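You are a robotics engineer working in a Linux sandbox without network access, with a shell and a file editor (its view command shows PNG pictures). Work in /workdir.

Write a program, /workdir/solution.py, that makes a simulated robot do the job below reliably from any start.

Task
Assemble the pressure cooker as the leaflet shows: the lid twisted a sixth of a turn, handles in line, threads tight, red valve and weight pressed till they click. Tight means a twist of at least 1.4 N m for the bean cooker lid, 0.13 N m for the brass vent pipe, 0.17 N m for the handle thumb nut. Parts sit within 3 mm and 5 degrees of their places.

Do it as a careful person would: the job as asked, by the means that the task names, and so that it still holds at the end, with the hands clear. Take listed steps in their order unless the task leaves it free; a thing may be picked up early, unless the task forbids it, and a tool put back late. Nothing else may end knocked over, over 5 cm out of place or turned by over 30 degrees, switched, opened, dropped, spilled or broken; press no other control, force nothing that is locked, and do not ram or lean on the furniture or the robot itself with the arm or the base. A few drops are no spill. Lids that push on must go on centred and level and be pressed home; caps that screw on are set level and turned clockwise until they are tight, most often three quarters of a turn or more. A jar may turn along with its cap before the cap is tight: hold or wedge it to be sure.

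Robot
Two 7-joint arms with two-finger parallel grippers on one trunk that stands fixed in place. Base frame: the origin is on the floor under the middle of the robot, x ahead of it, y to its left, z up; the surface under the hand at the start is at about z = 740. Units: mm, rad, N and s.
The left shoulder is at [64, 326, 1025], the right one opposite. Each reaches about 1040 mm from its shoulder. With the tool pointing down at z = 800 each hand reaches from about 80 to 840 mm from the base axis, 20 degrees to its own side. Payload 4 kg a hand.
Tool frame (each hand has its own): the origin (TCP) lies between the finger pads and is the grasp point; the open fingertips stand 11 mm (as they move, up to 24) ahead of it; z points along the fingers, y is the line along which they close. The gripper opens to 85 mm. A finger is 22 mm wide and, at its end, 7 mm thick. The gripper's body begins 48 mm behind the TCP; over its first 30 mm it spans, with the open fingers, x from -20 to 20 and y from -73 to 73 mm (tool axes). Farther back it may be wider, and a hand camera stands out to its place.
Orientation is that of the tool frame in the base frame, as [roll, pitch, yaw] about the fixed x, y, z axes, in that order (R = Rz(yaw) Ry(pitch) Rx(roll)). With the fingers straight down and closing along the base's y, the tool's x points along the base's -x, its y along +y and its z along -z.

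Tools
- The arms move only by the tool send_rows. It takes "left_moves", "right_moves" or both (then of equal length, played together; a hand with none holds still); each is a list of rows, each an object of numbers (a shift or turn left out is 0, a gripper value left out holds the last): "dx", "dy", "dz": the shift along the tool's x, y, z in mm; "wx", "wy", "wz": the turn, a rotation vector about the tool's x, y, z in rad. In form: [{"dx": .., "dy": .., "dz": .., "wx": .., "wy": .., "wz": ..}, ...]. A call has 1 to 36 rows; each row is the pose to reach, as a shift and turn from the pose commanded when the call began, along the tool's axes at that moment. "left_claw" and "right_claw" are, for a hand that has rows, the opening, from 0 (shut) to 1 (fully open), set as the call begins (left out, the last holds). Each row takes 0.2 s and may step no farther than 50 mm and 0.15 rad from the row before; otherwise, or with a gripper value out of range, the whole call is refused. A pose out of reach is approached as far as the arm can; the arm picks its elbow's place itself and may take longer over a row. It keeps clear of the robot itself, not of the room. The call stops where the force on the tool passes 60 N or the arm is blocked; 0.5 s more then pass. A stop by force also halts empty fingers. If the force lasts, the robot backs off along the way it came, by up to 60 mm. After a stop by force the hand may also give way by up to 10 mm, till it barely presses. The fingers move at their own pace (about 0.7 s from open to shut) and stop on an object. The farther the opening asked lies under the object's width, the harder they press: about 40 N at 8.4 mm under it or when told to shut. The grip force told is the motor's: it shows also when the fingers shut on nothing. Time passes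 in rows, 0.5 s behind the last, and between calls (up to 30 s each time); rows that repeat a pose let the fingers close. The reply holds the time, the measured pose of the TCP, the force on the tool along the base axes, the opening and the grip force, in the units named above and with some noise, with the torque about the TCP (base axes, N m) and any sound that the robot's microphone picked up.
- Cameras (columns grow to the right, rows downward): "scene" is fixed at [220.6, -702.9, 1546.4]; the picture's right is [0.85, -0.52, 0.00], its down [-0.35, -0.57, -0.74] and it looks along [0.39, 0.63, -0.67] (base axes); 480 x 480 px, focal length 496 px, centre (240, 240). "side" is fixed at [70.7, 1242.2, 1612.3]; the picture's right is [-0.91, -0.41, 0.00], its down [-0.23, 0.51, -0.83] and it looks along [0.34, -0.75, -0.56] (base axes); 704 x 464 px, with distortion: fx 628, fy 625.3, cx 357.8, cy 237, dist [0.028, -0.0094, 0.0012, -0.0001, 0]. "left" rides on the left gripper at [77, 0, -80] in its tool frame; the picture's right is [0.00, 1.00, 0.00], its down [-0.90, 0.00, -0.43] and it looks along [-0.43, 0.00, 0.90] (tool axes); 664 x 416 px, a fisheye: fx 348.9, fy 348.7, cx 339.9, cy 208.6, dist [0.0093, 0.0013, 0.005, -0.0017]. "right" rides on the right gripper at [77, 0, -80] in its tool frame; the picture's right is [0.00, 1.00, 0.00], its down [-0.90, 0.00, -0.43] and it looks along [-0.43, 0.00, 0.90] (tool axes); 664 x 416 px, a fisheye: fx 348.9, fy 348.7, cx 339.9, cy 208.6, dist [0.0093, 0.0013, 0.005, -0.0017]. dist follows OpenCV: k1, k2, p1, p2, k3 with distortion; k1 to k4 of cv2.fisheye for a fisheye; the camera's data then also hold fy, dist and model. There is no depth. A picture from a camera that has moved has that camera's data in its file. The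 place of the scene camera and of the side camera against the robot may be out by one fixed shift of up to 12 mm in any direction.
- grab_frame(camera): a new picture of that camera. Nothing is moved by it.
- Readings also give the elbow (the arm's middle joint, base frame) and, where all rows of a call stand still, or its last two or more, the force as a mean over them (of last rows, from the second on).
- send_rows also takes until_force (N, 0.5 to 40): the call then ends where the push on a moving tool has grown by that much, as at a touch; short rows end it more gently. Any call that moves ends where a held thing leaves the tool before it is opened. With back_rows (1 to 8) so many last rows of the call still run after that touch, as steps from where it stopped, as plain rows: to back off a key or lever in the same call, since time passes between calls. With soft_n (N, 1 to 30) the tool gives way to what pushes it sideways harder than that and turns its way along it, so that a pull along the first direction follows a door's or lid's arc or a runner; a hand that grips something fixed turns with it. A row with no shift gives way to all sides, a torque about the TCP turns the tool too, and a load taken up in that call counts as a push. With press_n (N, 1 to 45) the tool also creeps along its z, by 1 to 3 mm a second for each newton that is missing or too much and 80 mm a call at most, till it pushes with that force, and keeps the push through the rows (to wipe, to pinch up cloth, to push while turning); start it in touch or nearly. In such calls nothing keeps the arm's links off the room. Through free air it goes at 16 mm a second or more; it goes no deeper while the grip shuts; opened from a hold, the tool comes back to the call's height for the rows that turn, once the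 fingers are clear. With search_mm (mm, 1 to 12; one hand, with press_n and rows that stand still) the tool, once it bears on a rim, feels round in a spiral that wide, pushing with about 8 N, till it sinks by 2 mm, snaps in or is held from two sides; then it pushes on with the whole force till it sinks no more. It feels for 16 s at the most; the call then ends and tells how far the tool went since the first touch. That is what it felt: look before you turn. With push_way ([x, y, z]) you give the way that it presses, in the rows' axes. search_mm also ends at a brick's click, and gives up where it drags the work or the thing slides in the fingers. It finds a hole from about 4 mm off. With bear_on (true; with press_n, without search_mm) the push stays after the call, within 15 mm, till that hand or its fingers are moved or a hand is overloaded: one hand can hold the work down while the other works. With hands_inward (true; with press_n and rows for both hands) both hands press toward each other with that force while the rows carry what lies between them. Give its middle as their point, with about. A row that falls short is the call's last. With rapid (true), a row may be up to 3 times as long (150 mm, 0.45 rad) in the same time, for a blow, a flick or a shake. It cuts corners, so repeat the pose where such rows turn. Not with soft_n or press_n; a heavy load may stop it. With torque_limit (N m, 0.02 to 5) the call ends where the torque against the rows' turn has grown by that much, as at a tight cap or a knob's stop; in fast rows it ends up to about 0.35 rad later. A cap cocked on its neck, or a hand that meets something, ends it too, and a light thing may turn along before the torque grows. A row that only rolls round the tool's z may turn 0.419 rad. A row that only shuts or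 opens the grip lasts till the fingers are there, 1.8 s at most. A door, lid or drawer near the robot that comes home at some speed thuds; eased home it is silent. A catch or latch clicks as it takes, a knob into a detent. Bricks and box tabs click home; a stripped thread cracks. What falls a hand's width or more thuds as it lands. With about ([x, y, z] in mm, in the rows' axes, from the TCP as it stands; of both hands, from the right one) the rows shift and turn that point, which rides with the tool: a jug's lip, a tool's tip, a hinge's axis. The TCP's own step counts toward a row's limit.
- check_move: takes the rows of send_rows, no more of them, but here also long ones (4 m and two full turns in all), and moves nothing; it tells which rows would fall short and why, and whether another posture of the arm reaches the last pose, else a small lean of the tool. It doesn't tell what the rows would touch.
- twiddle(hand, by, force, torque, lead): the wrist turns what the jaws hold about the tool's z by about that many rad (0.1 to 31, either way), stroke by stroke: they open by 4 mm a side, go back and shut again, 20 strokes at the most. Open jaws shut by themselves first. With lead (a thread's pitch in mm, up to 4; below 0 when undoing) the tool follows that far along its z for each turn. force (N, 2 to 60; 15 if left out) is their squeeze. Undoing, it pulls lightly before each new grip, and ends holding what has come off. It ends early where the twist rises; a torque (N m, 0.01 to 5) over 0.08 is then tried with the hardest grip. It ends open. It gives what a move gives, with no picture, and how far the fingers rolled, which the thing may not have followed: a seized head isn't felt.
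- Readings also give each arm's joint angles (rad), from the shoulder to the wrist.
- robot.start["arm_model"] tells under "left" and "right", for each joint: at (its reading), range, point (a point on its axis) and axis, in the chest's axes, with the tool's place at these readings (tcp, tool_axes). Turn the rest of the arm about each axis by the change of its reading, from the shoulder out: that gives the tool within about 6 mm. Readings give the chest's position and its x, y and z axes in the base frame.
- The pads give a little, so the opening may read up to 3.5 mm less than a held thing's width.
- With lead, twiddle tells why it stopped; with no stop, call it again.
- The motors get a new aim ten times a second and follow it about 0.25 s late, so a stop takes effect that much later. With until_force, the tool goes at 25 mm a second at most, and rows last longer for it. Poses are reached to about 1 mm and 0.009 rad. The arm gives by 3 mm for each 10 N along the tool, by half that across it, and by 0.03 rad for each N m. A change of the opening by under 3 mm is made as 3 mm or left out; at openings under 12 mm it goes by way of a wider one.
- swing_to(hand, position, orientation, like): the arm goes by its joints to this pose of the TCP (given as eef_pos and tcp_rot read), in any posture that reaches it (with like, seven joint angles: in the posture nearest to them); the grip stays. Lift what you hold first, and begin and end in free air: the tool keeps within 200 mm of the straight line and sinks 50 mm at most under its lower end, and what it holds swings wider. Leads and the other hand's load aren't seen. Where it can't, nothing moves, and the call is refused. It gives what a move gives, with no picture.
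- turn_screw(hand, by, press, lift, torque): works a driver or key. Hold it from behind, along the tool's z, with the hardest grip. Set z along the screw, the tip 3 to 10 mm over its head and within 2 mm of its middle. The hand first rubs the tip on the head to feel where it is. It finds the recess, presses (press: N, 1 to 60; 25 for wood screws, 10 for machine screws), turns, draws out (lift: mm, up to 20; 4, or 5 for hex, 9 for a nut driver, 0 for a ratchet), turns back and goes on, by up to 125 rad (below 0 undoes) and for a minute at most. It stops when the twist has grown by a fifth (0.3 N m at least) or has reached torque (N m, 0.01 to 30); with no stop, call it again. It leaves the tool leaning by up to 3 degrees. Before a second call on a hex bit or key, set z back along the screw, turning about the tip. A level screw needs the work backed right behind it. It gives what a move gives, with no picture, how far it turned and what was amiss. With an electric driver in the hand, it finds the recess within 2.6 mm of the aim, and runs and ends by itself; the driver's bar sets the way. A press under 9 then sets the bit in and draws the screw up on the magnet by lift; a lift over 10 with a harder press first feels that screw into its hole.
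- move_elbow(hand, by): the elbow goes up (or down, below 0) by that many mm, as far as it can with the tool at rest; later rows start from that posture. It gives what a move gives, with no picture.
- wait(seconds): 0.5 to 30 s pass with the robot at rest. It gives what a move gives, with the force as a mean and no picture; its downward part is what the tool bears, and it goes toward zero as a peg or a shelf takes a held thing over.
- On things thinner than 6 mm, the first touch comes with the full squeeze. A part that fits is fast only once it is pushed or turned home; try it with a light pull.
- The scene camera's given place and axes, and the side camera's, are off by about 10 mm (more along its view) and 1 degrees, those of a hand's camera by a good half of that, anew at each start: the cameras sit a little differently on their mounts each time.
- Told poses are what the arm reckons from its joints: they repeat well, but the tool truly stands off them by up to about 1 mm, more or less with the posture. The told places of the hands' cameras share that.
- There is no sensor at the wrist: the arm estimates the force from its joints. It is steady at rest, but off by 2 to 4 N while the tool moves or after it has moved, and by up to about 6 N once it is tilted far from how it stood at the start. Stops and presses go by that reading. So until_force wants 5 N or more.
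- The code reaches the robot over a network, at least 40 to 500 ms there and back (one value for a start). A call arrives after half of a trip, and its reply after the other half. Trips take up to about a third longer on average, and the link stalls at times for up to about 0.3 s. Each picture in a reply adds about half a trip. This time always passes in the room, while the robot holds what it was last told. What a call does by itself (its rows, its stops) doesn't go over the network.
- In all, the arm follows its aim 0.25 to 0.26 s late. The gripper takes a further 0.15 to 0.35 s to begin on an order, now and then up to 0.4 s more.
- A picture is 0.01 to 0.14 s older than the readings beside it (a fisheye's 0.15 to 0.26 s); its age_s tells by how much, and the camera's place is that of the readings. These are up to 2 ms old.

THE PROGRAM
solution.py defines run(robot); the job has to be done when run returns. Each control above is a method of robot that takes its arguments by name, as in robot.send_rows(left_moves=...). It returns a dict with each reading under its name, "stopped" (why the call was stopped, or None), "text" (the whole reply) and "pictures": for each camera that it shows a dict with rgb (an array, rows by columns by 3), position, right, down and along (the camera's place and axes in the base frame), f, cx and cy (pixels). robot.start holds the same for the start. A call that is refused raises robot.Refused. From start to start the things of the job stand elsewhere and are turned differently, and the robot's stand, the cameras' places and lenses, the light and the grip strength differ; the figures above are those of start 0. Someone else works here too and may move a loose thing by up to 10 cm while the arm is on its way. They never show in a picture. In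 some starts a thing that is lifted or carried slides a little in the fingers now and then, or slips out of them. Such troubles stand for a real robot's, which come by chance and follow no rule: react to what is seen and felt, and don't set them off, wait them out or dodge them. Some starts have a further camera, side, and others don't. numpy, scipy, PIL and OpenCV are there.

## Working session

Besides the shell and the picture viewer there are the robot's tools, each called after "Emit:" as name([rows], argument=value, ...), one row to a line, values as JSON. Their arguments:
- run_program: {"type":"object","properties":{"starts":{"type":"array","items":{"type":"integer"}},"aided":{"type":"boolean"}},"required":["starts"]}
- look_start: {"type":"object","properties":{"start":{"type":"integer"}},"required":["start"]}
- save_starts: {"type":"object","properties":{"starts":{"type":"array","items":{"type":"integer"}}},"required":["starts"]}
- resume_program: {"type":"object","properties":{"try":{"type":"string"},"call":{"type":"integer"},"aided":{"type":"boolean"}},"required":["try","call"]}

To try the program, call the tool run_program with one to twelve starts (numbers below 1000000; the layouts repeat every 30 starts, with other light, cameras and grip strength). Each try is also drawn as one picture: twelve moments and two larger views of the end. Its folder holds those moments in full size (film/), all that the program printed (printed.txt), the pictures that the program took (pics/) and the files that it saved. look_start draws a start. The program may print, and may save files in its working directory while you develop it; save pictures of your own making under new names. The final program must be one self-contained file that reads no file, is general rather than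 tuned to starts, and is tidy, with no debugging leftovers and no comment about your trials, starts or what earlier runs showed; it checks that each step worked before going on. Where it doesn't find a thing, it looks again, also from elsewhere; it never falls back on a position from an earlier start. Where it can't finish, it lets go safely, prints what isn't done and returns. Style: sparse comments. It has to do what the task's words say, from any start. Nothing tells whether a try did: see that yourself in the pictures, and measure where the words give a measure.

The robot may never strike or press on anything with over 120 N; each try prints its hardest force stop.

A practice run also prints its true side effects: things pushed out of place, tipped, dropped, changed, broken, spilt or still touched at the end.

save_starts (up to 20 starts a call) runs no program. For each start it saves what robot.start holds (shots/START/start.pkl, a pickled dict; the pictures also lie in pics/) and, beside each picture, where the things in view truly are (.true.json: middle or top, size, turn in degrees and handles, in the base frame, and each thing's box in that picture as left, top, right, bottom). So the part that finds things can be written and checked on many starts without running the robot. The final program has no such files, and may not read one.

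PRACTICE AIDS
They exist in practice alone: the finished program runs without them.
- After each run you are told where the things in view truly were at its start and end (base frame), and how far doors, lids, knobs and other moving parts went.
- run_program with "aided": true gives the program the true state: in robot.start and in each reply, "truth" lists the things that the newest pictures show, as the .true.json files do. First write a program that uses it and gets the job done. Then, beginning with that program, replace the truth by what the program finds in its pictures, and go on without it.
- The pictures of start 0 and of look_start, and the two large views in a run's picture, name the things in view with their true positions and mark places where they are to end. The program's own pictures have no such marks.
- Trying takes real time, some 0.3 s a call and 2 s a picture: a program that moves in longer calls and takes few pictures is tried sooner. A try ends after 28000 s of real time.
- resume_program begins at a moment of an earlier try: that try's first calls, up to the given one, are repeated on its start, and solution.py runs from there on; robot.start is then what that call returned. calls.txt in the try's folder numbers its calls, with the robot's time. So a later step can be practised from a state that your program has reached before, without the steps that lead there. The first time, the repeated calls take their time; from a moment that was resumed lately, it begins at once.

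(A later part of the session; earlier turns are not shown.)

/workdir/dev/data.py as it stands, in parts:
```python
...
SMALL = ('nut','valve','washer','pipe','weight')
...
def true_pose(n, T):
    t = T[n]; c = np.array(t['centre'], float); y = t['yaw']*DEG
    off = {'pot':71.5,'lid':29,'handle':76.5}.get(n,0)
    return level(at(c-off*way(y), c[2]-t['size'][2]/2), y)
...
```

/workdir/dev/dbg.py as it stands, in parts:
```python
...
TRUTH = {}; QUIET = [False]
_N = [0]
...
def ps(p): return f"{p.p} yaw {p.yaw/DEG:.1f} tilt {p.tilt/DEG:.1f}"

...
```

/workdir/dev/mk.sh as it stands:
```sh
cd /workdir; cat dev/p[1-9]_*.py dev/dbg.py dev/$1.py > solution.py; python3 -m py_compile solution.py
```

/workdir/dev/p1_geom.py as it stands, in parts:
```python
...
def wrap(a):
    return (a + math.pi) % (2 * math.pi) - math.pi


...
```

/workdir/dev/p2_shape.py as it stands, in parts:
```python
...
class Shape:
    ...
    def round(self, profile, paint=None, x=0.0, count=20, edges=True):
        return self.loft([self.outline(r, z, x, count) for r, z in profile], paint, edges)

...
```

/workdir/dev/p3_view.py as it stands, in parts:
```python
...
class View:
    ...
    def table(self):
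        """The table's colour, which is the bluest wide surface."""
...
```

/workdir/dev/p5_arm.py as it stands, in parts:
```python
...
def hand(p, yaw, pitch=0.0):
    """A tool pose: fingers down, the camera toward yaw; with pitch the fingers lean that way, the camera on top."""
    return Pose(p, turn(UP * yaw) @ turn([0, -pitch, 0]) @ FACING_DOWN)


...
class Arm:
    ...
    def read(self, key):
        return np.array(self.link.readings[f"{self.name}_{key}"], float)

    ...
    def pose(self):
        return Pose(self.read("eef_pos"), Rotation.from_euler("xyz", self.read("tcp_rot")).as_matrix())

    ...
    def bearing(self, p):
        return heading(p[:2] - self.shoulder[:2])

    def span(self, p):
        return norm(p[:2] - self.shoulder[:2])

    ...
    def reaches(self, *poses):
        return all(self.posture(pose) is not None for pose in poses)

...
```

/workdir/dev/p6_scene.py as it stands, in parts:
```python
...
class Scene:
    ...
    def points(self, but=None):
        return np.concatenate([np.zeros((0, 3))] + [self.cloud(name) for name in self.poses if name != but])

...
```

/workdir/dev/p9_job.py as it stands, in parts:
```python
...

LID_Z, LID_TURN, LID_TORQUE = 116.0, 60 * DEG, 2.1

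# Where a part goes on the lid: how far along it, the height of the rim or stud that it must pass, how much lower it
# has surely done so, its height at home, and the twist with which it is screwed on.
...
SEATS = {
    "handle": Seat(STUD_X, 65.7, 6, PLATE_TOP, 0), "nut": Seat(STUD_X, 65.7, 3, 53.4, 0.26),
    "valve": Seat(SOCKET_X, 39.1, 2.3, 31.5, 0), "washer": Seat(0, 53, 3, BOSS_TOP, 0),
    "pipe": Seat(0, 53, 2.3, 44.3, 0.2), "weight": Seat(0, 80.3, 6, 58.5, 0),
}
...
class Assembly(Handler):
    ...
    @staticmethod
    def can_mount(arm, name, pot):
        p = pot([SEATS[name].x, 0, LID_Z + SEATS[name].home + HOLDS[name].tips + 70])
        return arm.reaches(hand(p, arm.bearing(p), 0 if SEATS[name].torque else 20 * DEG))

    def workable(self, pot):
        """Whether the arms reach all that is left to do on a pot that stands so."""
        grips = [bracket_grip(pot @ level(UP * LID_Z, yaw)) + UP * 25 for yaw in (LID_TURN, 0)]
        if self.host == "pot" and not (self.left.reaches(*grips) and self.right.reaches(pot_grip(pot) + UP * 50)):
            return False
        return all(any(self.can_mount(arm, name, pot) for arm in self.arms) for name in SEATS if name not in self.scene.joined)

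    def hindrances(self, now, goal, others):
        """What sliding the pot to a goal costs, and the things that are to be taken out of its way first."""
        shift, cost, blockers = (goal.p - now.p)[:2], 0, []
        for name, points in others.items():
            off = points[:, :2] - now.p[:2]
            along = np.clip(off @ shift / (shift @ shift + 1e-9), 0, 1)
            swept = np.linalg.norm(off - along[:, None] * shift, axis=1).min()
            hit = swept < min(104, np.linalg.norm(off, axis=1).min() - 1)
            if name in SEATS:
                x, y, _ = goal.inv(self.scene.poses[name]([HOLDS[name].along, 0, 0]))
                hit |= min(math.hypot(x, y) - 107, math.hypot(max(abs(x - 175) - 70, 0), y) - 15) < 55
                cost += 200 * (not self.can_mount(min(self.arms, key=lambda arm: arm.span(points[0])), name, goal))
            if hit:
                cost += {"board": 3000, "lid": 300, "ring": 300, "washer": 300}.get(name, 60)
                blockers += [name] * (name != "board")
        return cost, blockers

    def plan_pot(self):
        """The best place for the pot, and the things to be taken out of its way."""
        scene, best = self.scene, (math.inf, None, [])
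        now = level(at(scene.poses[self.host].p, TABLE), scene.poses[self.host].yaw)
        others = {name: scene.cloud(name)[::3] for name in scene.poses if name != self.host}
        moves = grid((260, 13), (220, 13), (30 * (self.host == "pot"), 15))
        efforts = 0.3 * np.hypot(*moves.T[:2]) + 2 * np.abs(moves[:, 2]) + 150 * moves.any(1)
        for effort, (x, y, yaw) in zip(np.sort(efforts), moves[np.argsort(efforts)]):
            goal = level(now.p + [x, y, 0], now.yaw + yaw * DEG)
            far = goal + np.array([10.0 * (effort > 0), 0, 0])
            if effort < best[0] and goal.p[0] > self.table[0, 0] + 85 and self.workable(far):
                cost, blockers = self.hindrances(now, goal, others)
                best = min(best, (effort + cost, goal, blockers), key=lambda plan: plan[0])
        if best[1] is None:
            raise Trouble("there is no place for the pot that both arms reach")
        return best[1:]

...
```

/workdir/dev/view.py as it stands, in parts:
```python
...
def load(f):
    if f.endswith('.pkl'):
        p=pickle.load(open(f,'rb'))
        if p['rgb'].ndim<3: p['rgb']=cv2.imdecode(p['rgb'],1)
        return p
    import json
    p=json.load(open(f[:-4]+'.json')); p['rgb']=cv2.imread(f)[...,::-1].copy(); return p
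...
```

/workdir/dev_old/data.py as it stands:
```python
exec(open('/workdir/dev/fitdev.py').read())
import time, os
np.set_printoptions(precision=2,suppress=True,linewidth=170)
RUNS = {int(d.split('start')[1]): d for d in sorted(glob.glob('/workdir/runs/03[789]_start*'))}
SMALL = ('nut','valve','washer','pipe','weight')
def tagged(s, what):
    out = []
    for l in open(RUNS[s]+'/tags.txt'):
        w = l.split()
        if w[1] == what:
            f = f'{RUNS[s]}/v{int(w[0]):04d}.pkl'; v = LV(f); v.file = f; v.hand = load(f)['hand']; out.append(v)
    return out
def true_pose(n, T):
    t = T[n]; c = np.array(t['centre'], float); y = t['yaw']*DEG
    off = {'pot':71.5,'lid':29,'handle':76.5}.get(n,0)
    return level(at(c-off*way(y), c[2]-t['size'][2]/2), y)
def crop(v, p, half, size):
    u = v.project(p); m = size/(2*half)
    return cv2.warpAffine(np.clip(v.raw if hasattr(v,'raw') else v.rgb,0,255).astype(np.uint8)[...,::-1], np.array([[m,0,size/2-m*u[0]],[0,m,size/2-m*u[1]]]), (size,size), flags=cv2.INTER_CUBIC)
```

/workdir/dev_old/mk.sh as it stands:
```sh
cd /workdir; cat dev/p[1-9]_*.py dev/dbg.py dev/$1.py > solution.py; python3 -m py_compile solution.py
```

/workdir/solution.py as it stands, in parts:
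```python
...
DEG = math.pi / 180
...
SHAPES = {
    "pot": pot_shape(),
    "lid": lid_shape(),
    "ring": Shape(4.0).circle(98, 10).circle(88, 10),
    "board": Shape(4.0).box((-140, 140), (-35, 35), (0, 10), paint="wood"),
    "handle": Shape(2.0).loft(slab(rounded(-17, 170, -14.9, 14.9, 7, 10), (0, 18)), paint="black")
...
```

```bash
cd /workdir/dev && python3 - <<'E'
s=open('p9_job.py').read()
s=s.replace('''    def can_mount(arm, name, pot):
        p = pot([SEATS[name].x, 0, LID_Z + SEATS[name].home + HOLDS[name].tips + 70])
        return arm.reaches(hand(p, arm.bearing(p), 0 if SEATS[name].torque else 20 * DEG))
''','''    def can_mount(arm, name, pot, pitch=20 * DEG):
        p = pot([SEATS[name].x, 0, LID_Z + SEATS[name].home + HOLDS[name].tips + 70])
        return arm.reaches(hand(p, arm.bearing(p), 0 if SEATS[name].torque else pitch))
''')
s=s.replace('''                cost += 200 * (not self.can_mount(min(self.arms, key=lambda arm: arm.span(points[0])), name, goal))
''','''                arm = min(self.arms, key=lambda arm: arm.span(points[0]))
                cost += 200 * (not self.can_mount(arm, name, goal + AHEAD)) + 15 * (not self.can_mount(arm, name, goal, 0))
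''')
s=s.replace('''            far = goal + np.array([10.0 * (effort > 0), 0, 0])
            if effort < best[0] and goal.p[0] > self.table[0, 0] + 85 and self.workable(far):
''','''            if effort < best[0] and goal.p[0] > self.table[0, 0] + 85 and self.workable(goal + AHEAD * (effort > 0)):
''')
s=s.replace('''LID_Z, LID_TURN, LID_TORQUE = 116.0, 60 * DEG, 2.1
''','''LID_Z, LID_TURN, LID_TORQUE = 116.0, 60 * DEG, 2.1
AHEAD = np.array([10.0, 0, 0])
''')
s=s.replace("y) - 15) < 55","y) - 15) < 60")
open('p9_job.py','w').write(s)
E
cat t_plan.py; cat > full.py <<'E'


def _wrap(cls, name, before=None, after=None):
    f = getattr(cls, name)
    def g(self, *a, **k):
        if before: before(self, *a, **k)
        r = f(self, *a, **k)
        if after: after(self, r, *a, **k)
        return r
    setattr(cls, name, g)
def _short(a): return ' '.join(x if isinstance(x, str) else x.name for x in a if isinstance(x, (str, Arm)))
def _clock(self): return f"[#{_N[0]} t{self.link.readings.get('clock')}]"
def _tr(n):
    t = TRUTH.get(n)
    return f"true c{t['centre']} s{t['size']} yaw {t.get('yaw')}" if t else ''
def _err(self, n, pose):
    if n not in TRUTH: return ''
    t = TRUTH[n]; c = pose(SHAPES[n].cloud)
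    if n in SMALL: d = (c.min(0)+c.max(0))/2 - t['centre']; return f"err {d}"
    tp = true_pose(n); return f"err {pose.p - tp.p} {wrap(pose.yaw - tp.yaw)/DEG:.1f}"
for _n in ('survey','place_pot','seal','close','set_lid','twist_lid','mount','insert','shift','recover','put','screw','press','sweep'):
    _wrap(Assembly, _n, before=lambda self, *a, _n=_n, **k: print(f"== {_n} {_short(a)} {_clock(self)}"))
_wrap(Assembly, 'examine', after=lambda self, r, n, *a, **k: print(f"   examine {n}: " + (f"{ps(r[0])} {_err(self, n, r[0])}" if r[0] else f"NONE leads {[ps(p) for p in r[1]]} guess {ps(a[0])} {_tr(n)}"), _clock(self)))
_wrap(Assembly, 'survey', after=lambda self, r: [print(f"   {n}: {ps(p)} {_err(self, n, p)}") for n, p in self.scene.poses.items()])
_wrap(Assembly, 'plan_pot', after=lambda self, r: print(f"   plan_pot {ps(r[0])} {r[1]}"))
_wrap(Assembly, 'reach_for', after=lambda self, r, n, *a: print(f"   grip {n} {r.arm.name} {ps(r.grip)} w{r.width} o{r.opening} final {r.final} gap {r.arm.gap} held {ps(r.arm.load.pose)}", _clock(self)))
_wrap(Assembly, 'check_load', after=lambda self, r, arm: print(f"   load {ps(r)} {_err(self, arm.load.name, arm.pose @ r)}", _clock(self)))
_wrap(Assembly, 'feel', after=lambda self, r, *a: print(f"   feel -> {r:.1f}", _clock(self)))
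_wrap(Assembly, 'miss', after=lambda self, r, n: print(f"   miss {n} {r[0]:.1f} {r[1]:.1f}"))
_rate = Scene.rate
import time as _time, traceback as _tb
_run = run
def run(robot):
    t0 = _time.process_time()
    try: _run(robot)
    except Exception: _tb.print_exc(file=__import__('sys').stdout)
    print('cpu', round(_time.process_time() - t0), 'calls', _N[0])
E
sh mk.sh full && echo ok
```

```text
exec(open('/workdir/dev/data.py').read())
from multiprocessing import Pool
START=pickle.load(open(sorted(glob.glob('/workdir/shots/*/start.pkl'))[0],'rb'))
class Fake: start=START
def job(s):
    J=Assembly(Fake); J.scene.poses={k:Pose(*p) for k,p in pickle.load(open(f'/tmp/cl{s}.pkl','rb')).items()}
    vs=remount(tagged(s,'survey'),mounts(s)); J.table=table_area(vs); T=tagged(s,'ring')[0].truth
    J.scene.poses['pot']=level(at(true_pose('pot',T).p,740),true_pose('pot',T).yaw)
    return J
def desc(J,n,p):
    if p is None: return 'NONE'
    held=p.grip.inv@J.scene.poses[n]; L=list(landings(Load(n,held,p.width)))
    return f"{p.arm.name[0]}{('' if p.grip.axis[2]<-.99 else 'p') if p.final or n=='pot' else '~%d/%d>%s'%(math.atan2(p.grip.R[2,0],-p.grip.R[2,2])/DEG,p.grip.R[2,1]/DEG,'S' if any(l[1] for l in L) else 'L')}{'' if p.opening-p.width>10 else 'n'}{'E'*(p.width!=HOLDS[n].width)}"
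def one(s):
    J=job(s); t=time.time(); pot=J.scene.poses['pot']
    try: goal,bl=J.plan_pot()
    except Trouble as e: return print(s,e)
    out=f"{s} {time.time()-t:.0f}s {pot.p[:2].round()}->{goal.p[:2].round()} {pot.yaw/DEG:.0f}>{goal.yaw/DEG:.0f} drag {desc(J,'pot',(J.plan_drag(goal) or Plan(J.left,pot,0,0,0)))} R{sum(J.can_mount(J.right,n,goal) for n in SEATS)} bl "+' '.join(n+':'+desc(J,n,J.plan_shift(n)) for n in bl)+' bur '+' '.join(o+'/'+n for n in ('ring','lid','handle') for o in J.scene.burdens(n))+' |'
    J.scene.poses['pot']=goal
    for n in bl: del J.scene.poses[n]
    lid=goal@level(UP*LID_Z)
    for n in ('ring','lid',*SEATS):
        if n in bl: continue
        seats=seat_poses(goal+UP*POT_LEDGE) if n=='ring' else [lid@level([0,0,0],LID_TURN)] if n=='lid' else seat_poses(lid@level([SEATS[n].x,0,SEATS[n].home]),n!='handle')
        t=time.time(); d=desc(J,n,J.plan_take(n,seats) or J.plan_shift(n))
        if len(d)>1: out+=f" {n}({J.scene.poses[n].tilt/DEG:.0f}):{d}"+('' if time.time()-t<3 else f'[{time.time()-t:.0f}s]')
        if n in ('ring',): del J.scene.poses[n]
        if n=='lid': J.scene.poses[n]=lid
        if n in SEATS: J.scene.poses[n]=lid@level([SEATS[n].x,0,SEATS[n].home])
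    print(out,flush=True)
if __name__=='__main__': Pool(2).map(one,[int(a) for a in sys.argv[1:]] or list(RUNS),1)
ok
```

Emit:
run_program(starts=[4], aided=true)

```text
start 4: the program ran to its end; ended at 606 s after 305 calls; force stops 0; side effects: none; picture: runs/040_start4/film.png
truly, at the start (base frame, mm): bean cooker pot middle [600.0, -32.0, 801.0], turned -90.0 degrees; cooker sealing ring middle [707.0, -404.0, 745.0], turned -65.0 degrees; cooker lid handle middle [424.0, 100.0, 749.0], turned -85.0 degrees; valve washer middle [459.0, -220.0, 759.0], turned -93.0 degrees; bean cooker lid middle [651.0, 401.0, 773.0], turned 27.0 degrees; handle thumb nut middle [411.0, -102.0, 746.0], turned -78.0 degrees; red safety valve middle [736.0, -146.0, 750.0], turned -131.0 degrees; brass vent pipe middle [586.0, -402.0, 749.0], turned 163.0 degrees; valve weight middle [401.0, -39.0, 756.0], turned -8.0 degrees; valve board middle [455.0, -275.0, 753.0], turned -93.0 degrees
truly, at the end (base frame, mm): bean cooker pot middle [596.0, -27.0, 801.0], turned -89.0 degrees; cooker sealing ring middle [595.0, 45.0, 862.0], turned -21.0 degrees; cooker lid handle middle [424.0, 100.0, 749.0], turned -85.0 degrees; valve washer middle [459.0, -220.0, 759.0], turned -93.0 degrees; bean cooker lid middle [596.0, 15.0, 888.0], turned -89.0 degrees; handle thumb nut middle [411.0, -102.0, 746.0], turned -78.0 degrees; red safety valve middle [736.0, -146.0, 750.0], turned -131.0 degrees; brass vent pipe middle [586.0, -402.0, 750.0], turned 163.0 degrees; valve weight middle [401.0, -39.0, 756.0], turned -8.0 degrees; valve board middle [455.0, -275.0, 753.0], turned -93.0 degrees
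1,-0.03] g41.2/0.1 
  #281 557.6 swin l  p[430.2,460.1,1079.7] F[1.1,0.3,-2.1] M[-0.11,0.26,-0.03] g41.2/0.0 
  #282 561.9 send r  p[430.0,-459.8,1080.1] F[-0.1,-2.4,-1.4] M[0.27,-0.01,0.04] g43.7/0.0 
  #283 562.8 swin r  p[430.0,-459.8,1079.9] F[-0.4,-2.4,-1.4] M[0.27,-0.06,0.04] g43.7/0.1 
== close  [#283 t562.8]
== twist_lid  [#283 t562.8]
  #284 567.2 send r {'right_claw': 0.6} p[600.0,-183.0,900.0] F[1.3,-0.1,-2.5] M[0.17,0.0,-0.03] g51.5/0.0 
  #285 look right
  #286 568.8 send r  p[599.8,-182.9,879.9] F[1.0,-0.2,0.7] M[-0.22,0.19,0.22] g51.5/0.0 
  #287 571.7 send r {'until_force': 9} p[599.4,-183.1,845.8] F[1.4,-0.6,-1.0] M[0.03,0.29,0.14] g51.5/0.1 
  #288 573.6 send r {'right_claw': 0.0} p[599.1,-183.2,846.0] F[-0.1,-1.5,0.1] M[0.16,0.14,0.4] g29.9/44.2 
  #289 574.6 send r  p[599.2,-183.3,846.0] F[1.2,-0.9,-0.4] M[-0.08,0.57,0.5] g29.9/43.3 
  #290 579.4 send l {'left_claw': 0.51} p[585.9,-31.1,964.6] F[-0.4,1.1,-1.7] M[-0.13,-0.05,-0.01] g43.9/0.1 
  #291 look left
  #292 581.0 send l  p[585.5,-31.5,945.7] F[-0.5,2.0,-2.3] M[-0.3,0.05,-0.04] g43.9/0.1 
  #293 583.9 send l {'until_force': 9} p[586.2,-31.1,913.1] F[-0.3,0.8,2.2] M[-0.08,0.01,0.18] g44.4/0.5 
Setback: the left hand has no hold on the lid.
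== recover  [#293 t583.9]
  #294 584.9 send l  p[586.1,-31.0,913.2] F[-0.4,1.0,2.1] M[-0.09,0.01,0.17] g44.4/0.0 
  #295 586.5 send l {'left_claw': 0.69} p[586.0,-30.9,913.3] F[0.1,0.7,-2.0] M[-0.09,0.14,0.12] g58.0/0.0 
  #296 587.5 send l  p[586.0,-30.9,913.3] F[0.0,0.8,-2.0] M[-0.08,0.13,0.11] g58.0/0.0 
  #297 589.8 send l  p[585.7,-31.1,970.5] F[-0.7,0.7,-1.9] M[0.01,-0.28,0.08] g58.0/0.0 
  #298 590.8 send r  p[599.2,-183.1,846.0] F[0.2,-0.5,-0.8] M[-0.28,0.26,0.28] g29.9/44.1 
  #299 592.0 send r {'right_claw': 0.52} p[599.2,-183.1,846.1] F[1.3,-1.1,-0.2] M[0.07,0.22,0.02] g43.7/0.0 
  #300 593.1 send r  p[599.2,-183.1,846.1] F[1.2,-1.0,-0.3] M[0.06,0.22,0.01] g43.7/0.1 
  #301 595.3 send r  p[600.0,-183.4,905.5] F[2.9,0.4,-1.8] M[-0.08,0.5,0.07] g43.7/0.1 
  #302 600.0 send l  p[429.4,459.7,1080.1] F[-0.3,-0.2,-0.7] M[0.14,-0.08,-0.04] g58.0/0.2 
  #303 600.8 swin l  p[429.4,459.7,1080.0] F[-0.3,-0.2,-0.7] M[0.15,-0.08,-0.04] g58.0/0.1 
  #304 605.1 send r  p[429.3,-459.7,1079.9] F[0.3,1.0,-1.3] M[-0.33,-0.05,0.01] g43.7/0.0 
  #305 606.0 swin r  p[430.3,-459.9,1079.5] F[0.2,0.6,-1.2] M[-0.24,-0.05,0.1] g43.7/0.1 
Not done: the lid, the handle, the nut, the valve, the washer, the pipe, the weight, taking the hands away.
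cpu 31 calls 305
```

```bash
cd /workdir && grep -v '^  #' runs/040_start4/printed.txt | head -70; awk '/== twist_lid/{c++} c==1' runs/040_start4/printed.txt | cut -c1-190 | head -60
```

```text
== survey  [#0 t0.0]
== sweep  [#14 t28.3]
   examine lid: [625.4 387.4 740.9] yaw 27.2 tilt 0.0 err [ 0.3 -0.4  0.9] 0.2 [#38 t74.2]
   examine ring: [ 707.5 -404.8  739.4] yaw -0.0 tilt 0.0 err [ 0.5 -0.8 -0.6] 65.0 [#46 t93.6]
   examine pipe: [ 580.8 -419.9  748.5] yaw -0.7 tilt 89.9 err [-3.3 -1.8 -0.5] [#52 t112.8]
   pot: [602.   38.6 741.5] yaw -90.0 tilt 0.0 err [ 2.  -0.9  2. ] 0.0
   lid: [625.4 387.4 740.9] yaw 27.2 tilt 0.0 err [ 0.3 -0.4  0.9] 0.2
   ring: [ 707.5 -404.8  739.4] yaw -0.0 tilt 0.0 err [ 0.5 -0.8 -0.6] 65.0
   board: [ 456.  -276.3  739.8] yaw -93.4 tilt 0.0 err [ 1.  -1.3 -0.2] -0.4
   handle: [417.4 174.5 741. ] yaw -85.0 tilt 0.0 err [ 0.1 -1.7  1. ] -0.0
   weight: [401.3 -40.7 741.5] yaw 38.5 tilt 0.0 err [ 0.3 -1.7  1.4]
   valve: [ 736.4 -147.8  740.8] yaw 21.4 tilt 0.0 err [ 0.4 -1.8  0.9]
   pipe: [ 580.8 -419.9  748.5] yaw -0.7 tilt 89.9 err [-3.3 -1.8 -0.5]
   washer: [ 459.  -221.4  758.5] yaw -0.1 tilt 0.0 err [-0.  -1.4  0.9]
   nut: [ 411.5 -103.1  740.2] yaw 20.0 tilt 0.0 err [ 0.5 -1.1  0.1]
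== place_pot  [#52 t112.8]
   plan_pot [602.   38.6 740. ] yaw -90.0 tilt 0.0 []
== seal  [#52 t112.8]
   examine ring: [ 707.1 -404.8  739.3] yaw -0.0 tilt 0.0 err [ 0.1 -0.8 -0.7] 65.0 [#58 t126.3]
   grip ring right [ 626.6 -358.3  766.2] yaw 60.0 tilt 180.0 w10 o26 final True gap 9.9 held [-0.2 93.  27.4] yaw 59.9 tilt 179.8 [#65 t140.5]
   examine pot: [600.5  39.3 739.7] yaw -90.1 tilt 0.0 err [ 0.5 -0.2  0.2] -0.1 [#72 t155.1]
   load [-1.  92.7 28.3] yaw 59.9 tilt 179.3 err [ 0.  -1.  -0.5] 67.1 [#75 t162.8]
   examine pot: [600.6  39.3 740. ] yaw -90.1 tilt 0.0 err [ 0.6 -0.2  0.5] -0.1 [#88 t184.6]
== close  [#88 t184.6]
== set_lid  [#88 t184.6]
   examine pot: [600.   39.1 741.2] yaw -90.0 tilt 0.0 err [-0.  -0.4  1.7] 0.0 [#97 t205.9]
   examine lid: [625.4 387.5 740.8] yaw 27.1 tilt 0.0 err [ 0.2 -0.4  0.8] 0.1 [#103 t218.8]
   grip lid left [625.4 387.5 808.4] yaw 12.1 tilt 180.0 w7.2 o23.2 final True gap 7.1 held [-0.1  0.  67.5] yaw -14.8 tilt 179.8 [#109 t231.8]
Setback: the left arm was stopped: stopped in row 5 (left hand): the held thing left the tool; the commanded pose is now the measured one.
== recover  [#110 t233.1]
== close  [#117 t244.3]
== set_lid  [#117 t244.3]
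   examine pot: [599.9  39.  741.2] yaw -90.0 tilt 0.0 err [-0.1 -0.5  1.7] -0.0 [#124 t259.9]
== sweep  [#124 t259.9]
   examine lid: [626.8 387.9 740.8] yaw 27.1 tilt 0.0 err [ 0.7 -1.   0.8] 0.1 [#148 t306.7]
   examine lid: [626.6 387.9 740.9] yaw 27.1 tilt 0.0 err [ 0.4 -0.9  0.9] 0.1 [#154 t318.2]
   grip lid left [626.6 387.9 808.5] yaw 12.1 tilt 180.0 w7.2 o23.2 final True gap 7.1 held [-0.2  0.  67.6] yaw -15.1 tilt 179.9 [#160 t330.8]
   load [-0.2  0.1 67.1] yaw -14.9 tilt 179.8 err [-0.5 -1.3  1.1] -0.2 [#163 t337.4]
   feel -> 1.0 [#167 t344.1]
   examine lid: [599.9  39.4 857.4] yaw -29.8 tilt 0.0 err [ 0.  -1.1  0.4] 0.2 [#176 t361.2]
== twist_lid  [#176 t361.2]
Setback: the right arm fell short.
== recover  [#212 t432.1]
== close  [#224 t451.5]
== twist_lid  [#224 t451.5]
Setback: the right arm fell short.
== recover  [#246 t494.8]
== close  [#259 t515.3]
== twist_lid  [#259 t515.3]
Setback: the left hand has no hold on the lid.
== recover  [#271 t539.9]
== close  [#283 t562.8]
== twist_lid  [#283 t562.8]
Setback: the left hand has no hold on the lid.
== recover  [#293 t583.9]
Not done: the lid, the handle, the nut, the valve, the washer, the pipe, the weight, taking the hands away.
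cpu 31 calls 305
== twist_lid  [#176 t361.2]
  #177 366.0 send l  p[428.7,459.3,1078.8] F[-2.4,-0.2,-0.7] M[0.0,-0.28,-0.04] g84.9/0.0 
  #178 367.1 swin l  p[429.9,459.8,1079.8] F[-2.3,0.3,-1.7] M[-0.06,-0.36,-0.03] g84.9/0.1 
  #179 372.0 send r {'right_claw': 0.6} p[598.7,-182.7,899.7] F[-0.5,1.5,-0.7] M[-0.29,-0.05,0.05] g51.3/0.0 
  #180 look right
  #181 373.6 send r  p[599.8,-183.0,879.5] F[0.7,0.1,0.7] M[-0.17,0.01,0.15] g51.3/0.0 
  #182 376.4 send r {'until_force': 9} p[599.3,-182.9,845.3] F[1.8,2.0,-0.8] M[-0.32,0.12,0.27] g51.3/0.0 
  #183 378.4 send r {'right_claw': 0.0} p[599.5,-183.0,845.5] F[1.8,0.9,-0.9] M[0.02,-0.15,0.13] g29.9/44.1 
  #184 379.4 send r  p[599.6,-183.0,845.5] F[3.0,1.1,-0.9] M[0.06,0.11,0.29] g29.9/43.7 
  #185 384.0 send l {'left_claw': 0.51} p[653.9,8.0,964.8] F[0.7,-0.2,-1.4] M[0.11,0.12,-0.08] g43.7/0.1 
  #186 look left
  #187 385.6 send l  p[661.1,4.2,945.4] F[-0.3,-0.5,0.0] M[-0.01,0.05,0.03] g43.7/0.2 
  #188 388.5 send l {'until_force': 9} p[661.4,3.6,910.3] F[-2.3,0.3,-0.2] M[-0.07,-0.29,-0.1] g43.7/0.0 
  #189 390.2 send l {'left_claw': 0.0} p[661.3,3.5,910.6] F[-2.7,0.1,-0.2] M[-0.19,-0.56,-0.08] g22.1/44.3 
  #190 391.2 send l  p[661.3,3.4,910.6] F[-2.9,0.0,-0.3] M[-0.19,-0.57,-0.08] g22.1/43.4 
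  #191 393.1 send l {'press_n': 8} p[656.0,-4.5,910.4] F[-2.8,1.6,9.1] M[-0.02,0.16,0.07] g22.1/44.0 
  #192 394.9 send l {'press_n': 8} p[649.8,-11.9,910.5] F[-2.2,1.6,8.9] M[0.09,0.18,0.05] g22.1/43.9 
  #193 396.7 send l {'press_n': 8} p[642.0,-18.4,910.0] F[-2.3,2.1,8.2] M[-0.29,0.05,0.25] g22.1/43.5 
  #194 398.6 send l  p[633.5,-24.0,909.9] F[-2.7,2.9,8.1] M[-0.32,-0.23,0.16] g22.1/43.4 
  #195 400.4 send l  p[625.8,-28.1,909.7] F[0.0,1.0,8.7] M[0.01,0.48,0.49] g22.1/43.5 
  #196 402.2 send l  p[622.4,-28.8,909.4] F[0.5,0.0,7.8] M[0.18,0.21,0.37] g22.1/43.9 
  #197 404.1 send l  p[619.3,-29.8,909.4] F[1.4,0.2,7.2] M[-0.07,0.01,0.51] g22.1/43.9 
  #198 405.9 send l  p[616.1,-30.5,909.4] F[1.6,-1.1,5.6] M[-0.15,-0.07,0.74] g22.1/43.6 
  #199 407.7 send l  p[613.0,-31.4,909.2] F[1.4,0.1,6.5] M[-0.44,-0.13,0.59] g22.1/43.4 
  #200 409.6 send l  p[610.2,-31.6,909.0] F[3.6,-0.1,8.2] M[-0.1,0.19,0.99] g22.1/43.4 
  #201 411.4 send l  p[606.7,-32.1,909.1] F[4.3,-0.9,8.2] M[0.05,0.61,1.03] g22.3/43.8 
  #202 413.2 send l  p[603.0,-32.4,908.8] F[4.1,-1.0,4.6] M[-0.43,-0.02,0.97] g22.3/44.0 
  #203 415.0 send l  p[599.0,-32.1,908.7] F[5.3,-0.3,7.0] M[0.09,0.58,0.85] g22.3/43.8 
  #204 416.9 send l  p[598.4,-32.2,908.8] F[8.7,-1.4,4.6] M[-0.52,0.1,1.03] g22.8/43.4 
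  #205 418.7 send l  p[597.2,-31.1,909.0] F[12.1,-2.1,4.6] M[-0.28,0.07,1.31] g23.9/44.2 
  #206 419.9 send l {'left_claw': 0.49} p[591.0,-30.6,905.5] F[0.5,1.2,3.2] M[-0.1,-0.2,-0.18] g42.8/0.2 
  #207 420.9 send l  p[591.0,-30.7,905.4] F[0.5,1.3,3.5] M[-0.11,-0.19,-0.17] g43.2/0.2 
  #208 422.6 send r {'right_claw': 0.61} p[597.5,-179.7,845.5] F[3.1,0.1,-0.7] M[0.09,0.34,0.02] g52.4/0.0 
  #209 423.6 send r  p[597.5,-179.7,845.5] F[3.1,0.2,-0.7] M[0.08,0.34,0.02] g52.4/0.0 
  #210 425.8 send l  p[589.2,-31.2,962.0] F[-1.0,0.6,-2.3] M[-0.16,-0.11,-0.25] g42.3/0.1 
  #211 428.1 send r  p[599.0,-183.1,905.7] F[1.5,-0.6,0.3] M[-0.11,0.09,0.05] g52.4/0.0 
  #212 432.1 send r  p[423.1,-454.8,1080.6] F[-0.2,-0.8,-3.5] M[-0.05,-0.13,0.26] g52.4/0.0 
Setback: the right arm fell short.
== recover  [#212 t432.1]
  #213 433.2 send l  p[589.1,-31.1,962.0] F[-0.4,1.2,-1.9] M[-0.26,0.05,-0.04] g42.3/0.0 
  #214 434.4 send l {'left_claw': 0.66} p[589.1,-31.1,962.0] F[-0.4,1.3,-1.9] M[-0.26,0.05,-0.05] g56.4/0.2 
  #215 435.4 send l  p[589.1,-31.1,962.0] F[-0.3,1.2,-2.0] M[-0.26,0.05,-0.05] g56.4/0.1 
  #216 437.7 send l  p[589.5,-31.0,1022.1] F[-0.9,-0.1,-3.3] M[-0.02,-0.07,-0.03] g56.4/0.0 
  #217 438.7 send r  p[423.1,-454.9,1080.5] F[-0.3,-0.9,-3.6] M[-0.03,-0.13,0.25] g52.4/0.0 
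  #218 439.9 send r {'right_claw': 0.78} p[423.1,-454.9,1080.5] F[-0.2,-0.8,-3.5] M[-0.03,-0.12,0.26] g66.5/0.0 
  #219 440.9 send r  p[423.1,-454.9,1080.5] F[-0.3,-0.8,-3.6] M[-0.03,-0.13,0.25] g66.5/0.0 
  #220 443.2 send r  p[422.8,-454.5,1140.5] F[0.1,-3.4,0.7] M[0.35,0.03,0.21] g66.5/0.0 
  #221 447.9 send l  p[430.5,460.0,1082.4] F[-1.7,0.3,-1.9] M[-0.15,-0.08,-0.05] g56.4/0.0 
  #222 448.8 swin l  p[430.3,459.8,1080.3] F[-0.8,1.1,-1.9] M[-0.23,0.1,-0.01] g56.4/0.0 
  #223 450.6 send r  p[430.1,-460.0,1079.8] F[1.7,-0.8,-1.8] M[-0.03,0.29,-0.08] g66.5/0.1 
  #224 451.5 swin r  p[430.1,-460.0,1079.9] F[1.7,-0.7,-1.8] M[-0.05,0.29,-0.08] g66.5/0.1 
== close  [#224 t451.5]
```

View /workdir/runs/040_start4/film.png

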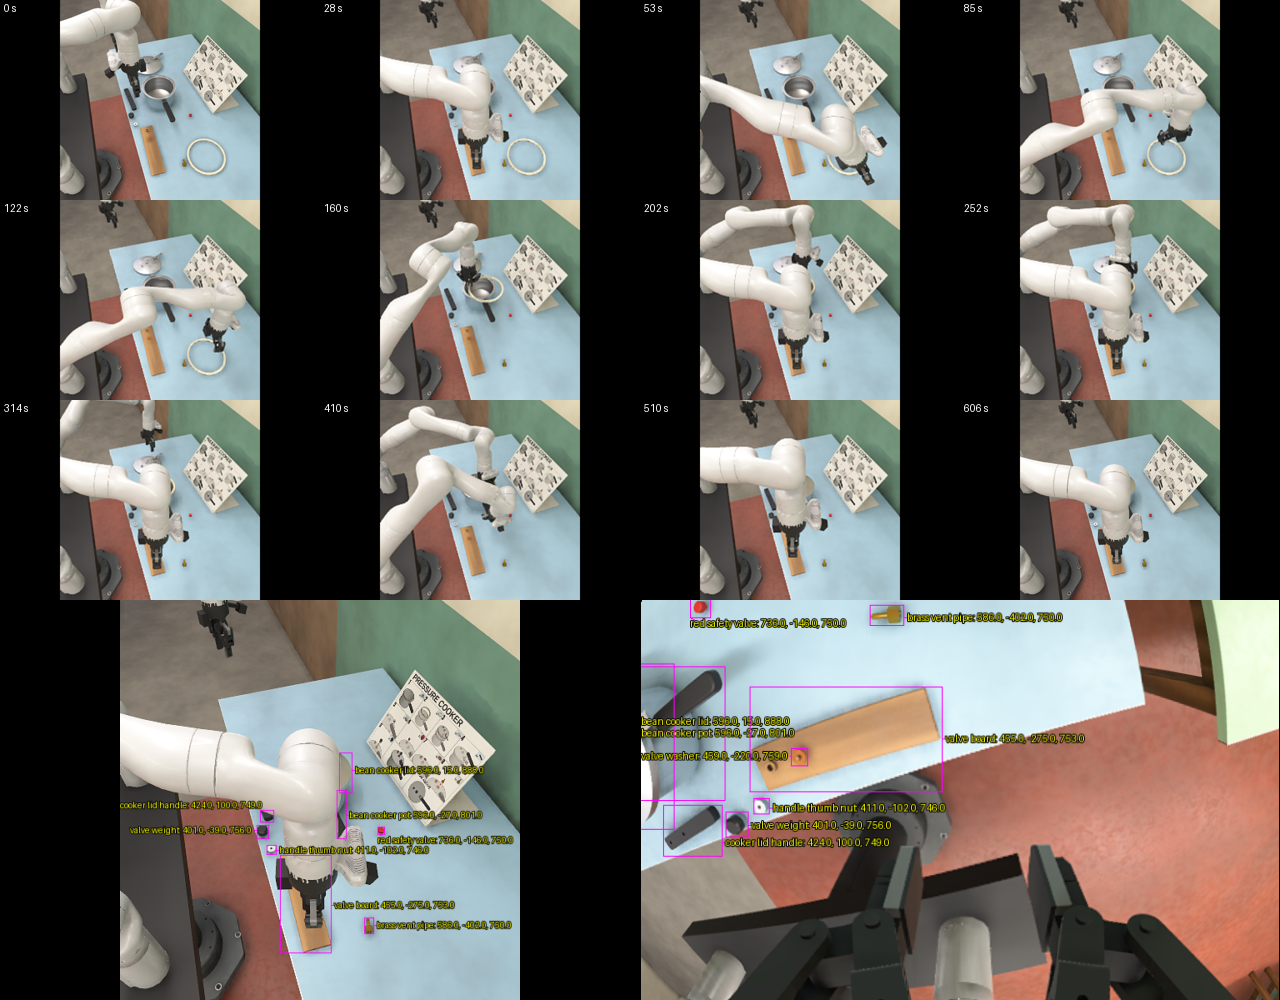

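```bash
cd /workdir && sed -n '/#104 /,/#118 /p' runs/040_start4/printed.txt | cut -c1-230; sed -n '/#155 /,/#177 /p' runs/040_start4/printed.txt | cut -c1-200;  sed -n '/#59 /,/#89 /p' runs/040_start4/printed.txt | cut -c1-200
```

```text
  #104 225.1 send l {'left_claw': 0.27} p[626.0,387.5,853.3] F[-1.1,1.0,-2.4] M[-0.3,-0.18,-0.04] g22.8/0.0 
  #105 look left
  #106 226.9 send l  p[625.1,387.0,833.5] F[0.6,0.2,-0.5] M[-0.06,0.09,0.02] g22.8/0.0 
  #107 229.3 send l {'until_force': 9} p[625.6,387.6,808.0] F[-1.4,-0.6,-0.5] M[0.05,-0.17,0.04] g22.8/0.1 
  #108 230.7 send l {'left_claw': 0.0} p[625.7,387.6,808.3] F[-1.3,-0.7,-0.3] M[0.14,-0.14,0.0] g7.1/43.4 
  #109 231.8 send l  p[625.7,387.6,808.3] F[-1.2,-0.6,-0.3] M[0.14,-0.15,0.04] g7.1/44.1 
   grip lid left [625.4 387.5 808.4] yaw 12.1 tilt 180.0 w7.2 o23.2 final True gap 7.1 held [-0.1  0.  67.5] yaw -14.8 tilt 179.8 [#109 t231.8]
  #110 233.1 send l  p[625.4,387.2,848.1] F[-1.1,1.1,-1.5] M[-0.24,-0.09,-0.04] g0.0/35.7 stopped in row 5 (left hand): the held thing left the tool; the commanded pose is now the measured one
Setback: the left arm was stopped: stopped in row 5 (left hand): the held thing left the tool; the commanded pose is now the measured one.
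== recover  [#110 t233.1]
  #111 234.1 send l  p[625.4,387.2,848.1] F[-1.1,0.9,-1.8] M[-0.23,-0.13,-0.1] g0.0/35.2 
  #112 235.6 send l {'left_claw': 0.35} p[625.3,387.1,848.0] F[-1.0,0.9,-1.9] M[-0.22,-0.13,-0.1] g29.9/0.0 
  #113 236.6 send l  p[625.3,387.2,848.0] F[-1.0,0.9,-1.9] M[-0.23,-0.11,-0.1] g29.9/0.0 
  #114 238.8 send l  p[625.7,387.6,907.8] F[-0.5,0.8,-1.4] M[-0.21,0.02,-0.06] g29.9/0.1 
  #115 239.9 send r  p[430.2,-460.0,1079.8] F[2.1,-1.3,-0.2] M[0.17,0.29,0.24] g85.1/0.1 
  #116 242.7 send l  p[429.8,459.5,1080.2] F[-0.2,1.2,-1.0] M[-0.15,-0.14,-0.18] g29.9/0.0 
  #117 244.3 swin l  p[429.9,459.8,1080.0] F[0.6,0.4,-1.6] M[-0.02,0.18,-0.2] g29.9/0.0 
== close  [#117 t244.3]
== set_lid  [#117 t244.3]
  #118 249.8 send l {'left_claw': 1.0} p[582.0,19.5,1019.4] F[-0.2,1.2,-2.5] M[-0.24,-0.02,-0.02] g84.9/0.0 
  #155 324.4 send l {'left_claw': 0.27} p[625.9,388.0,853.6] F[0.2,0.8,-1.9] M[-0.18,0.07,-0.09] g22.8/0.1 
  #156 look left
  #157 326.1 send l  p[626.7,388.1,834.3] F[0.1,0.7,0.1] M[-0.15,0.12,0.0] g22.8/0.0 
  #158 328.6 send l {'until_force': 9} p[626.8,388.4,808.5] F[-0.1,1.3,-2.2] M[-0.32,0.06,-0.07] g22.8/0.1 
  #159 329.8 send l {'left_claw': 0.0} p[626.8,388.3,808.6] F[0.0,1.3,-2.1] M[-0.41,0.03,-0.05] g7.1/43.6 
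  #160 330.8 send l  p[626.8,388.3,808.6] F[-0.1,1.1,-2.2] M[-0.41,0.03,-0.04] g7.1/44.1 
   grip lid left [626.6 387.9 808.5] yaw 12.1 tilt 180.0 w7.2 o23.2 final True gap 7.1 held [-0.2  0.  67.6] yaw -15.1 tilt 179.9 [#160 t330.8]
  #161 332.9 send l  p[626.7,388.0,853.7] F[0.3,-0.3,-5.5] M[0.03,0.01,0.01] g7.1/43.8 
  #162 337.4 send l  p[600.8,39.2,959.2] F[-0.5,1.0,-5.0] M[-0.18,0.04,-0.21] g7.1/43.3 
  #163 look left
   load [-0.2  0.1 67.1] yaw -14.9 tilt 179.8 err [-0.5 -1.3  1.1] -0.2 [#163 t337.4]
  #164 339.0 send l  p[600.2,38.3,943.8] F[-0.9,1.3,-3.6] M[-0.16,-0.1,-0.03] g7.1/44.2 
  #165 340.2 send l  p[599.8,38.3,939.2] F[-0.4,2.7,-3.7] M[-0.38,-0.01,-0.04] g7.1/43.7 
  #166 341.5 send l  p[599.7,38.6,934.5] F[-0.5,3.4,-3.1] M[-0.57,0.01,-0.1] g7.1/44.0 
  #167 344.1 send l {'until_force': 6} p[600.1,39.3,925.3] F[0.7,2.8,-1.4] M[-0.43,0.11,-0.01] g7.1/43.4 stopped in row 9 (left hand): FORCE; 
   feel -> 1.0 [#167 t344.1]
  #168 345.3 send l {'left_claw': 0.29} p[600.1,39.3,925.5] F[0.2,2.5,0.5] M[-0.38,0.03,-0.04] g24.8/0.0 
  #169 346.4 send l  p[600.1,39.3,925.2] F[0.2,2.6,0.5] M[-0.39,0.03,-0.04] g24.8/0.1 
  #170 348.4 send l  p[599.8,38.8,975.2] F[0.4,0.0,-1.8] M[-0.15,0.15,-0.22] g24.8/0.0 
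  #171 352.7 send l {'left_claw': 1.0} p[620.5,40.2,1023.0] F[1.0,1.0,-2.9] M[-0.37,0.18,-0.06] g84.9/0.1 
  #172 look left
  #173 356.9 send l {'left_claw': 1.0} p[620.6,39.4,1023.2] F[-2.0,0.6,-0.4] M[-0.11,-0.24,-0.04] g84.9/0.1 
  #174 look left
  #175 361.2 send l {'left_claw': 1.0} p[620.6,39.3,1023.6] F[-0.3,0.7,-1.3] M[-0.2,0.06,-0.09] g84.9/0.0 
  #176 look left
   examine lid: [599.9  39.4 857.4] yaw -29.8 tilt 0.0 err [ 0.  -1.1  0.4] 0.2 [#176 t361.2]
== twist_lid  [#176 t361.2]
  #177 366.0 send l  p[428.7,459.3,1078.8] F[-2.4,-0.2,-0.7] M[0.0,-0.28,-0.04] g84.9/0.0 
  #59 132.0 send r {'right_claw': 0.31} p[644.3,-368.6,830.7] F[0.6,-0.6,-0.9] M[-0.03,0.1,0.15] g26.5/0.1 
  #60 134.2 send r {'right_claw': 0.31} p[626.5,-358.0,811.7] F[0.5,-0.1,-2.0] M[0.04,0.05,0.1] g26.5/0.1 
  #61 look right
  #62 135.9 send r  p[626.7,-358.1,791.0] F[-0.7,-1.7,0.1] M[0.16,-0.04,0.13] g26.5/0.1 
  #63 138.3 send r {'until_force': 9} p[627.1,-358.0,766.6] F[-0.1,-2.2,-2.1] M[0.11,0.07,0.08] g26.5/0.0 
  #64 139.5 send r {'right_claw': 0.0} p[627.1,-357.9,766.6] F[0.3,-2.1,-2.1] M[0.14,0.15,0.09] g9.9/43.9 
  #65 140.5 send r  p[627.1,-358.1,766.6] F[0.2,-1.8,-1.9] M[0.13,0.1,0.06] g9.9/44.5 
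   grip ring right [ 626.6 -358.3  766.2] yaw 60.0 tilt 180.0 w10 o26 final True gap 9.9 held [-0.2 93.  27.4] yaw 59.9 tilt 179.8 [#65 t140.5]
  #66 142.6 send r  p[626.7,-358.1,811.5] F[1.2,-2.4,-0.5] M[0.13,0.17,0.14] g9.9/43.9 
  #67 146.7 send r  p[601.8,-33.0,1014.1] F[0.7,-2.7,-1.8] M[0.11,0.17,0.18] g9.7/44.0 
  #68 look right
  #69 150.9 send r  p[602.6,-33.1,1012.8] F[2.2,-1.1,-1.7] M[0.05,0.3,0.18] g9.7/44.1 
  #70 look right
  #71 155.1 send r  p[602.8,-32.7,1013.5] F[-0.2,-1.1,-1.0] M[0.08,-0.19,0.18] g9.7/43.5 
  #72 look right
   examine pot: [600.5  39.3 739.7] yaw -90.1 tilt 0.0 err [ 0.5 -0.2  0.2] -0.1 [#72 t155.1]
  #73 160.4 send r  p[534.3,2.8,942.7] F[-0.7,-1.1,-0.5] M[-0.05,-0.16,-0.08] g9.7/44.3 
  #74 162.8 send r  p[511.1,16.2,919.4] F[0.8,-0.9,-2.5] M[-0.09,0.16,0.26] g9.7/44.0 
  #75 look right
   load [-1.  92.7 28.3] yaw 59.9 tilt 179.3 err [ 0.  -1.  -0.5] 67.1 [#75 t162.8]
  #76 164.3 send r  p[510.9,16.2,906.2] F[0.8,-1.0,-0.8] M[-0.01,0.06,0.27] g9.7/43.3 
  #77 165.5 send r  p[510.0,16.8,901.4] F[0.1,-0.8,-1.7] M[-0.28,0.02,0.1] g9.7/44.0 
  #78 166.7 send r  p[509.9,16.8,896.8] F[0.0,-1.2,-1.2] M[-0.09,-0.01,0.11] g9.7/43.9 
  #79 169.0 send r {'until_force': 6} p[510.5,16.8,888.2] F[0.0,-0.5,-0.6] M[0.13,-0.05,0.16] g9.7/43.6 
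  #80 170.2 send r {'right_claw': 0.26} p[510.5,16.8,888.3] F[0.1,-0.6,0.0] M[0.16,-0.08,0.16] g22.3/0.0 
  #81 171.2 send r  p[510.5,16.8,888.3] F[0.1,-0.8,0.0] M[0.17,-0.09,0.15] g22.3/0.0 
  #82 173.2 send r  p[510.5,16.7,938.5] F[-1.9,-2.3,-1.9] M[0.25,-0.31,-0.06] g22.3/0.0 
  #83 176.1 send r {'right_claw': 1.0} p[600.7,-32.6,1010.8] F[0.2,-1.4,-0.8] M[-0.06,0.21,0.05] g85.1/0.1 
  #84 look right
  #85 180.3 send r {'right_claw': 1.0} p[600.5,-32.2,1012.5] F[-0.8,-0.9,0.0] M[-0.05,-0.1,0.35] g85.1/0.1 
  #86 look right
  #87 184.6 send r {'right_claw': 1.0} p[600.8,-32.2,1012.5] F[-0.5,-2.3,-1.6] M[0.28,-0.1,0.07] g85.1/0.0 
  #88 look right
   examine pot: [600.6  39.3 740. ] yaw -90.1 tilt 0.0 err [ 0.6 -0.2  0.5] -0.1 [#88 t184.6]
== close  [#88 t184.6]
== set_lid  [#88 t184.6]
  #89 189.0 send r  p[429.3,-459.8,1080.7] F[0.3,-0.5,-2.4] M[0.02,0.06,-0.06] g85.1/0.0 
```

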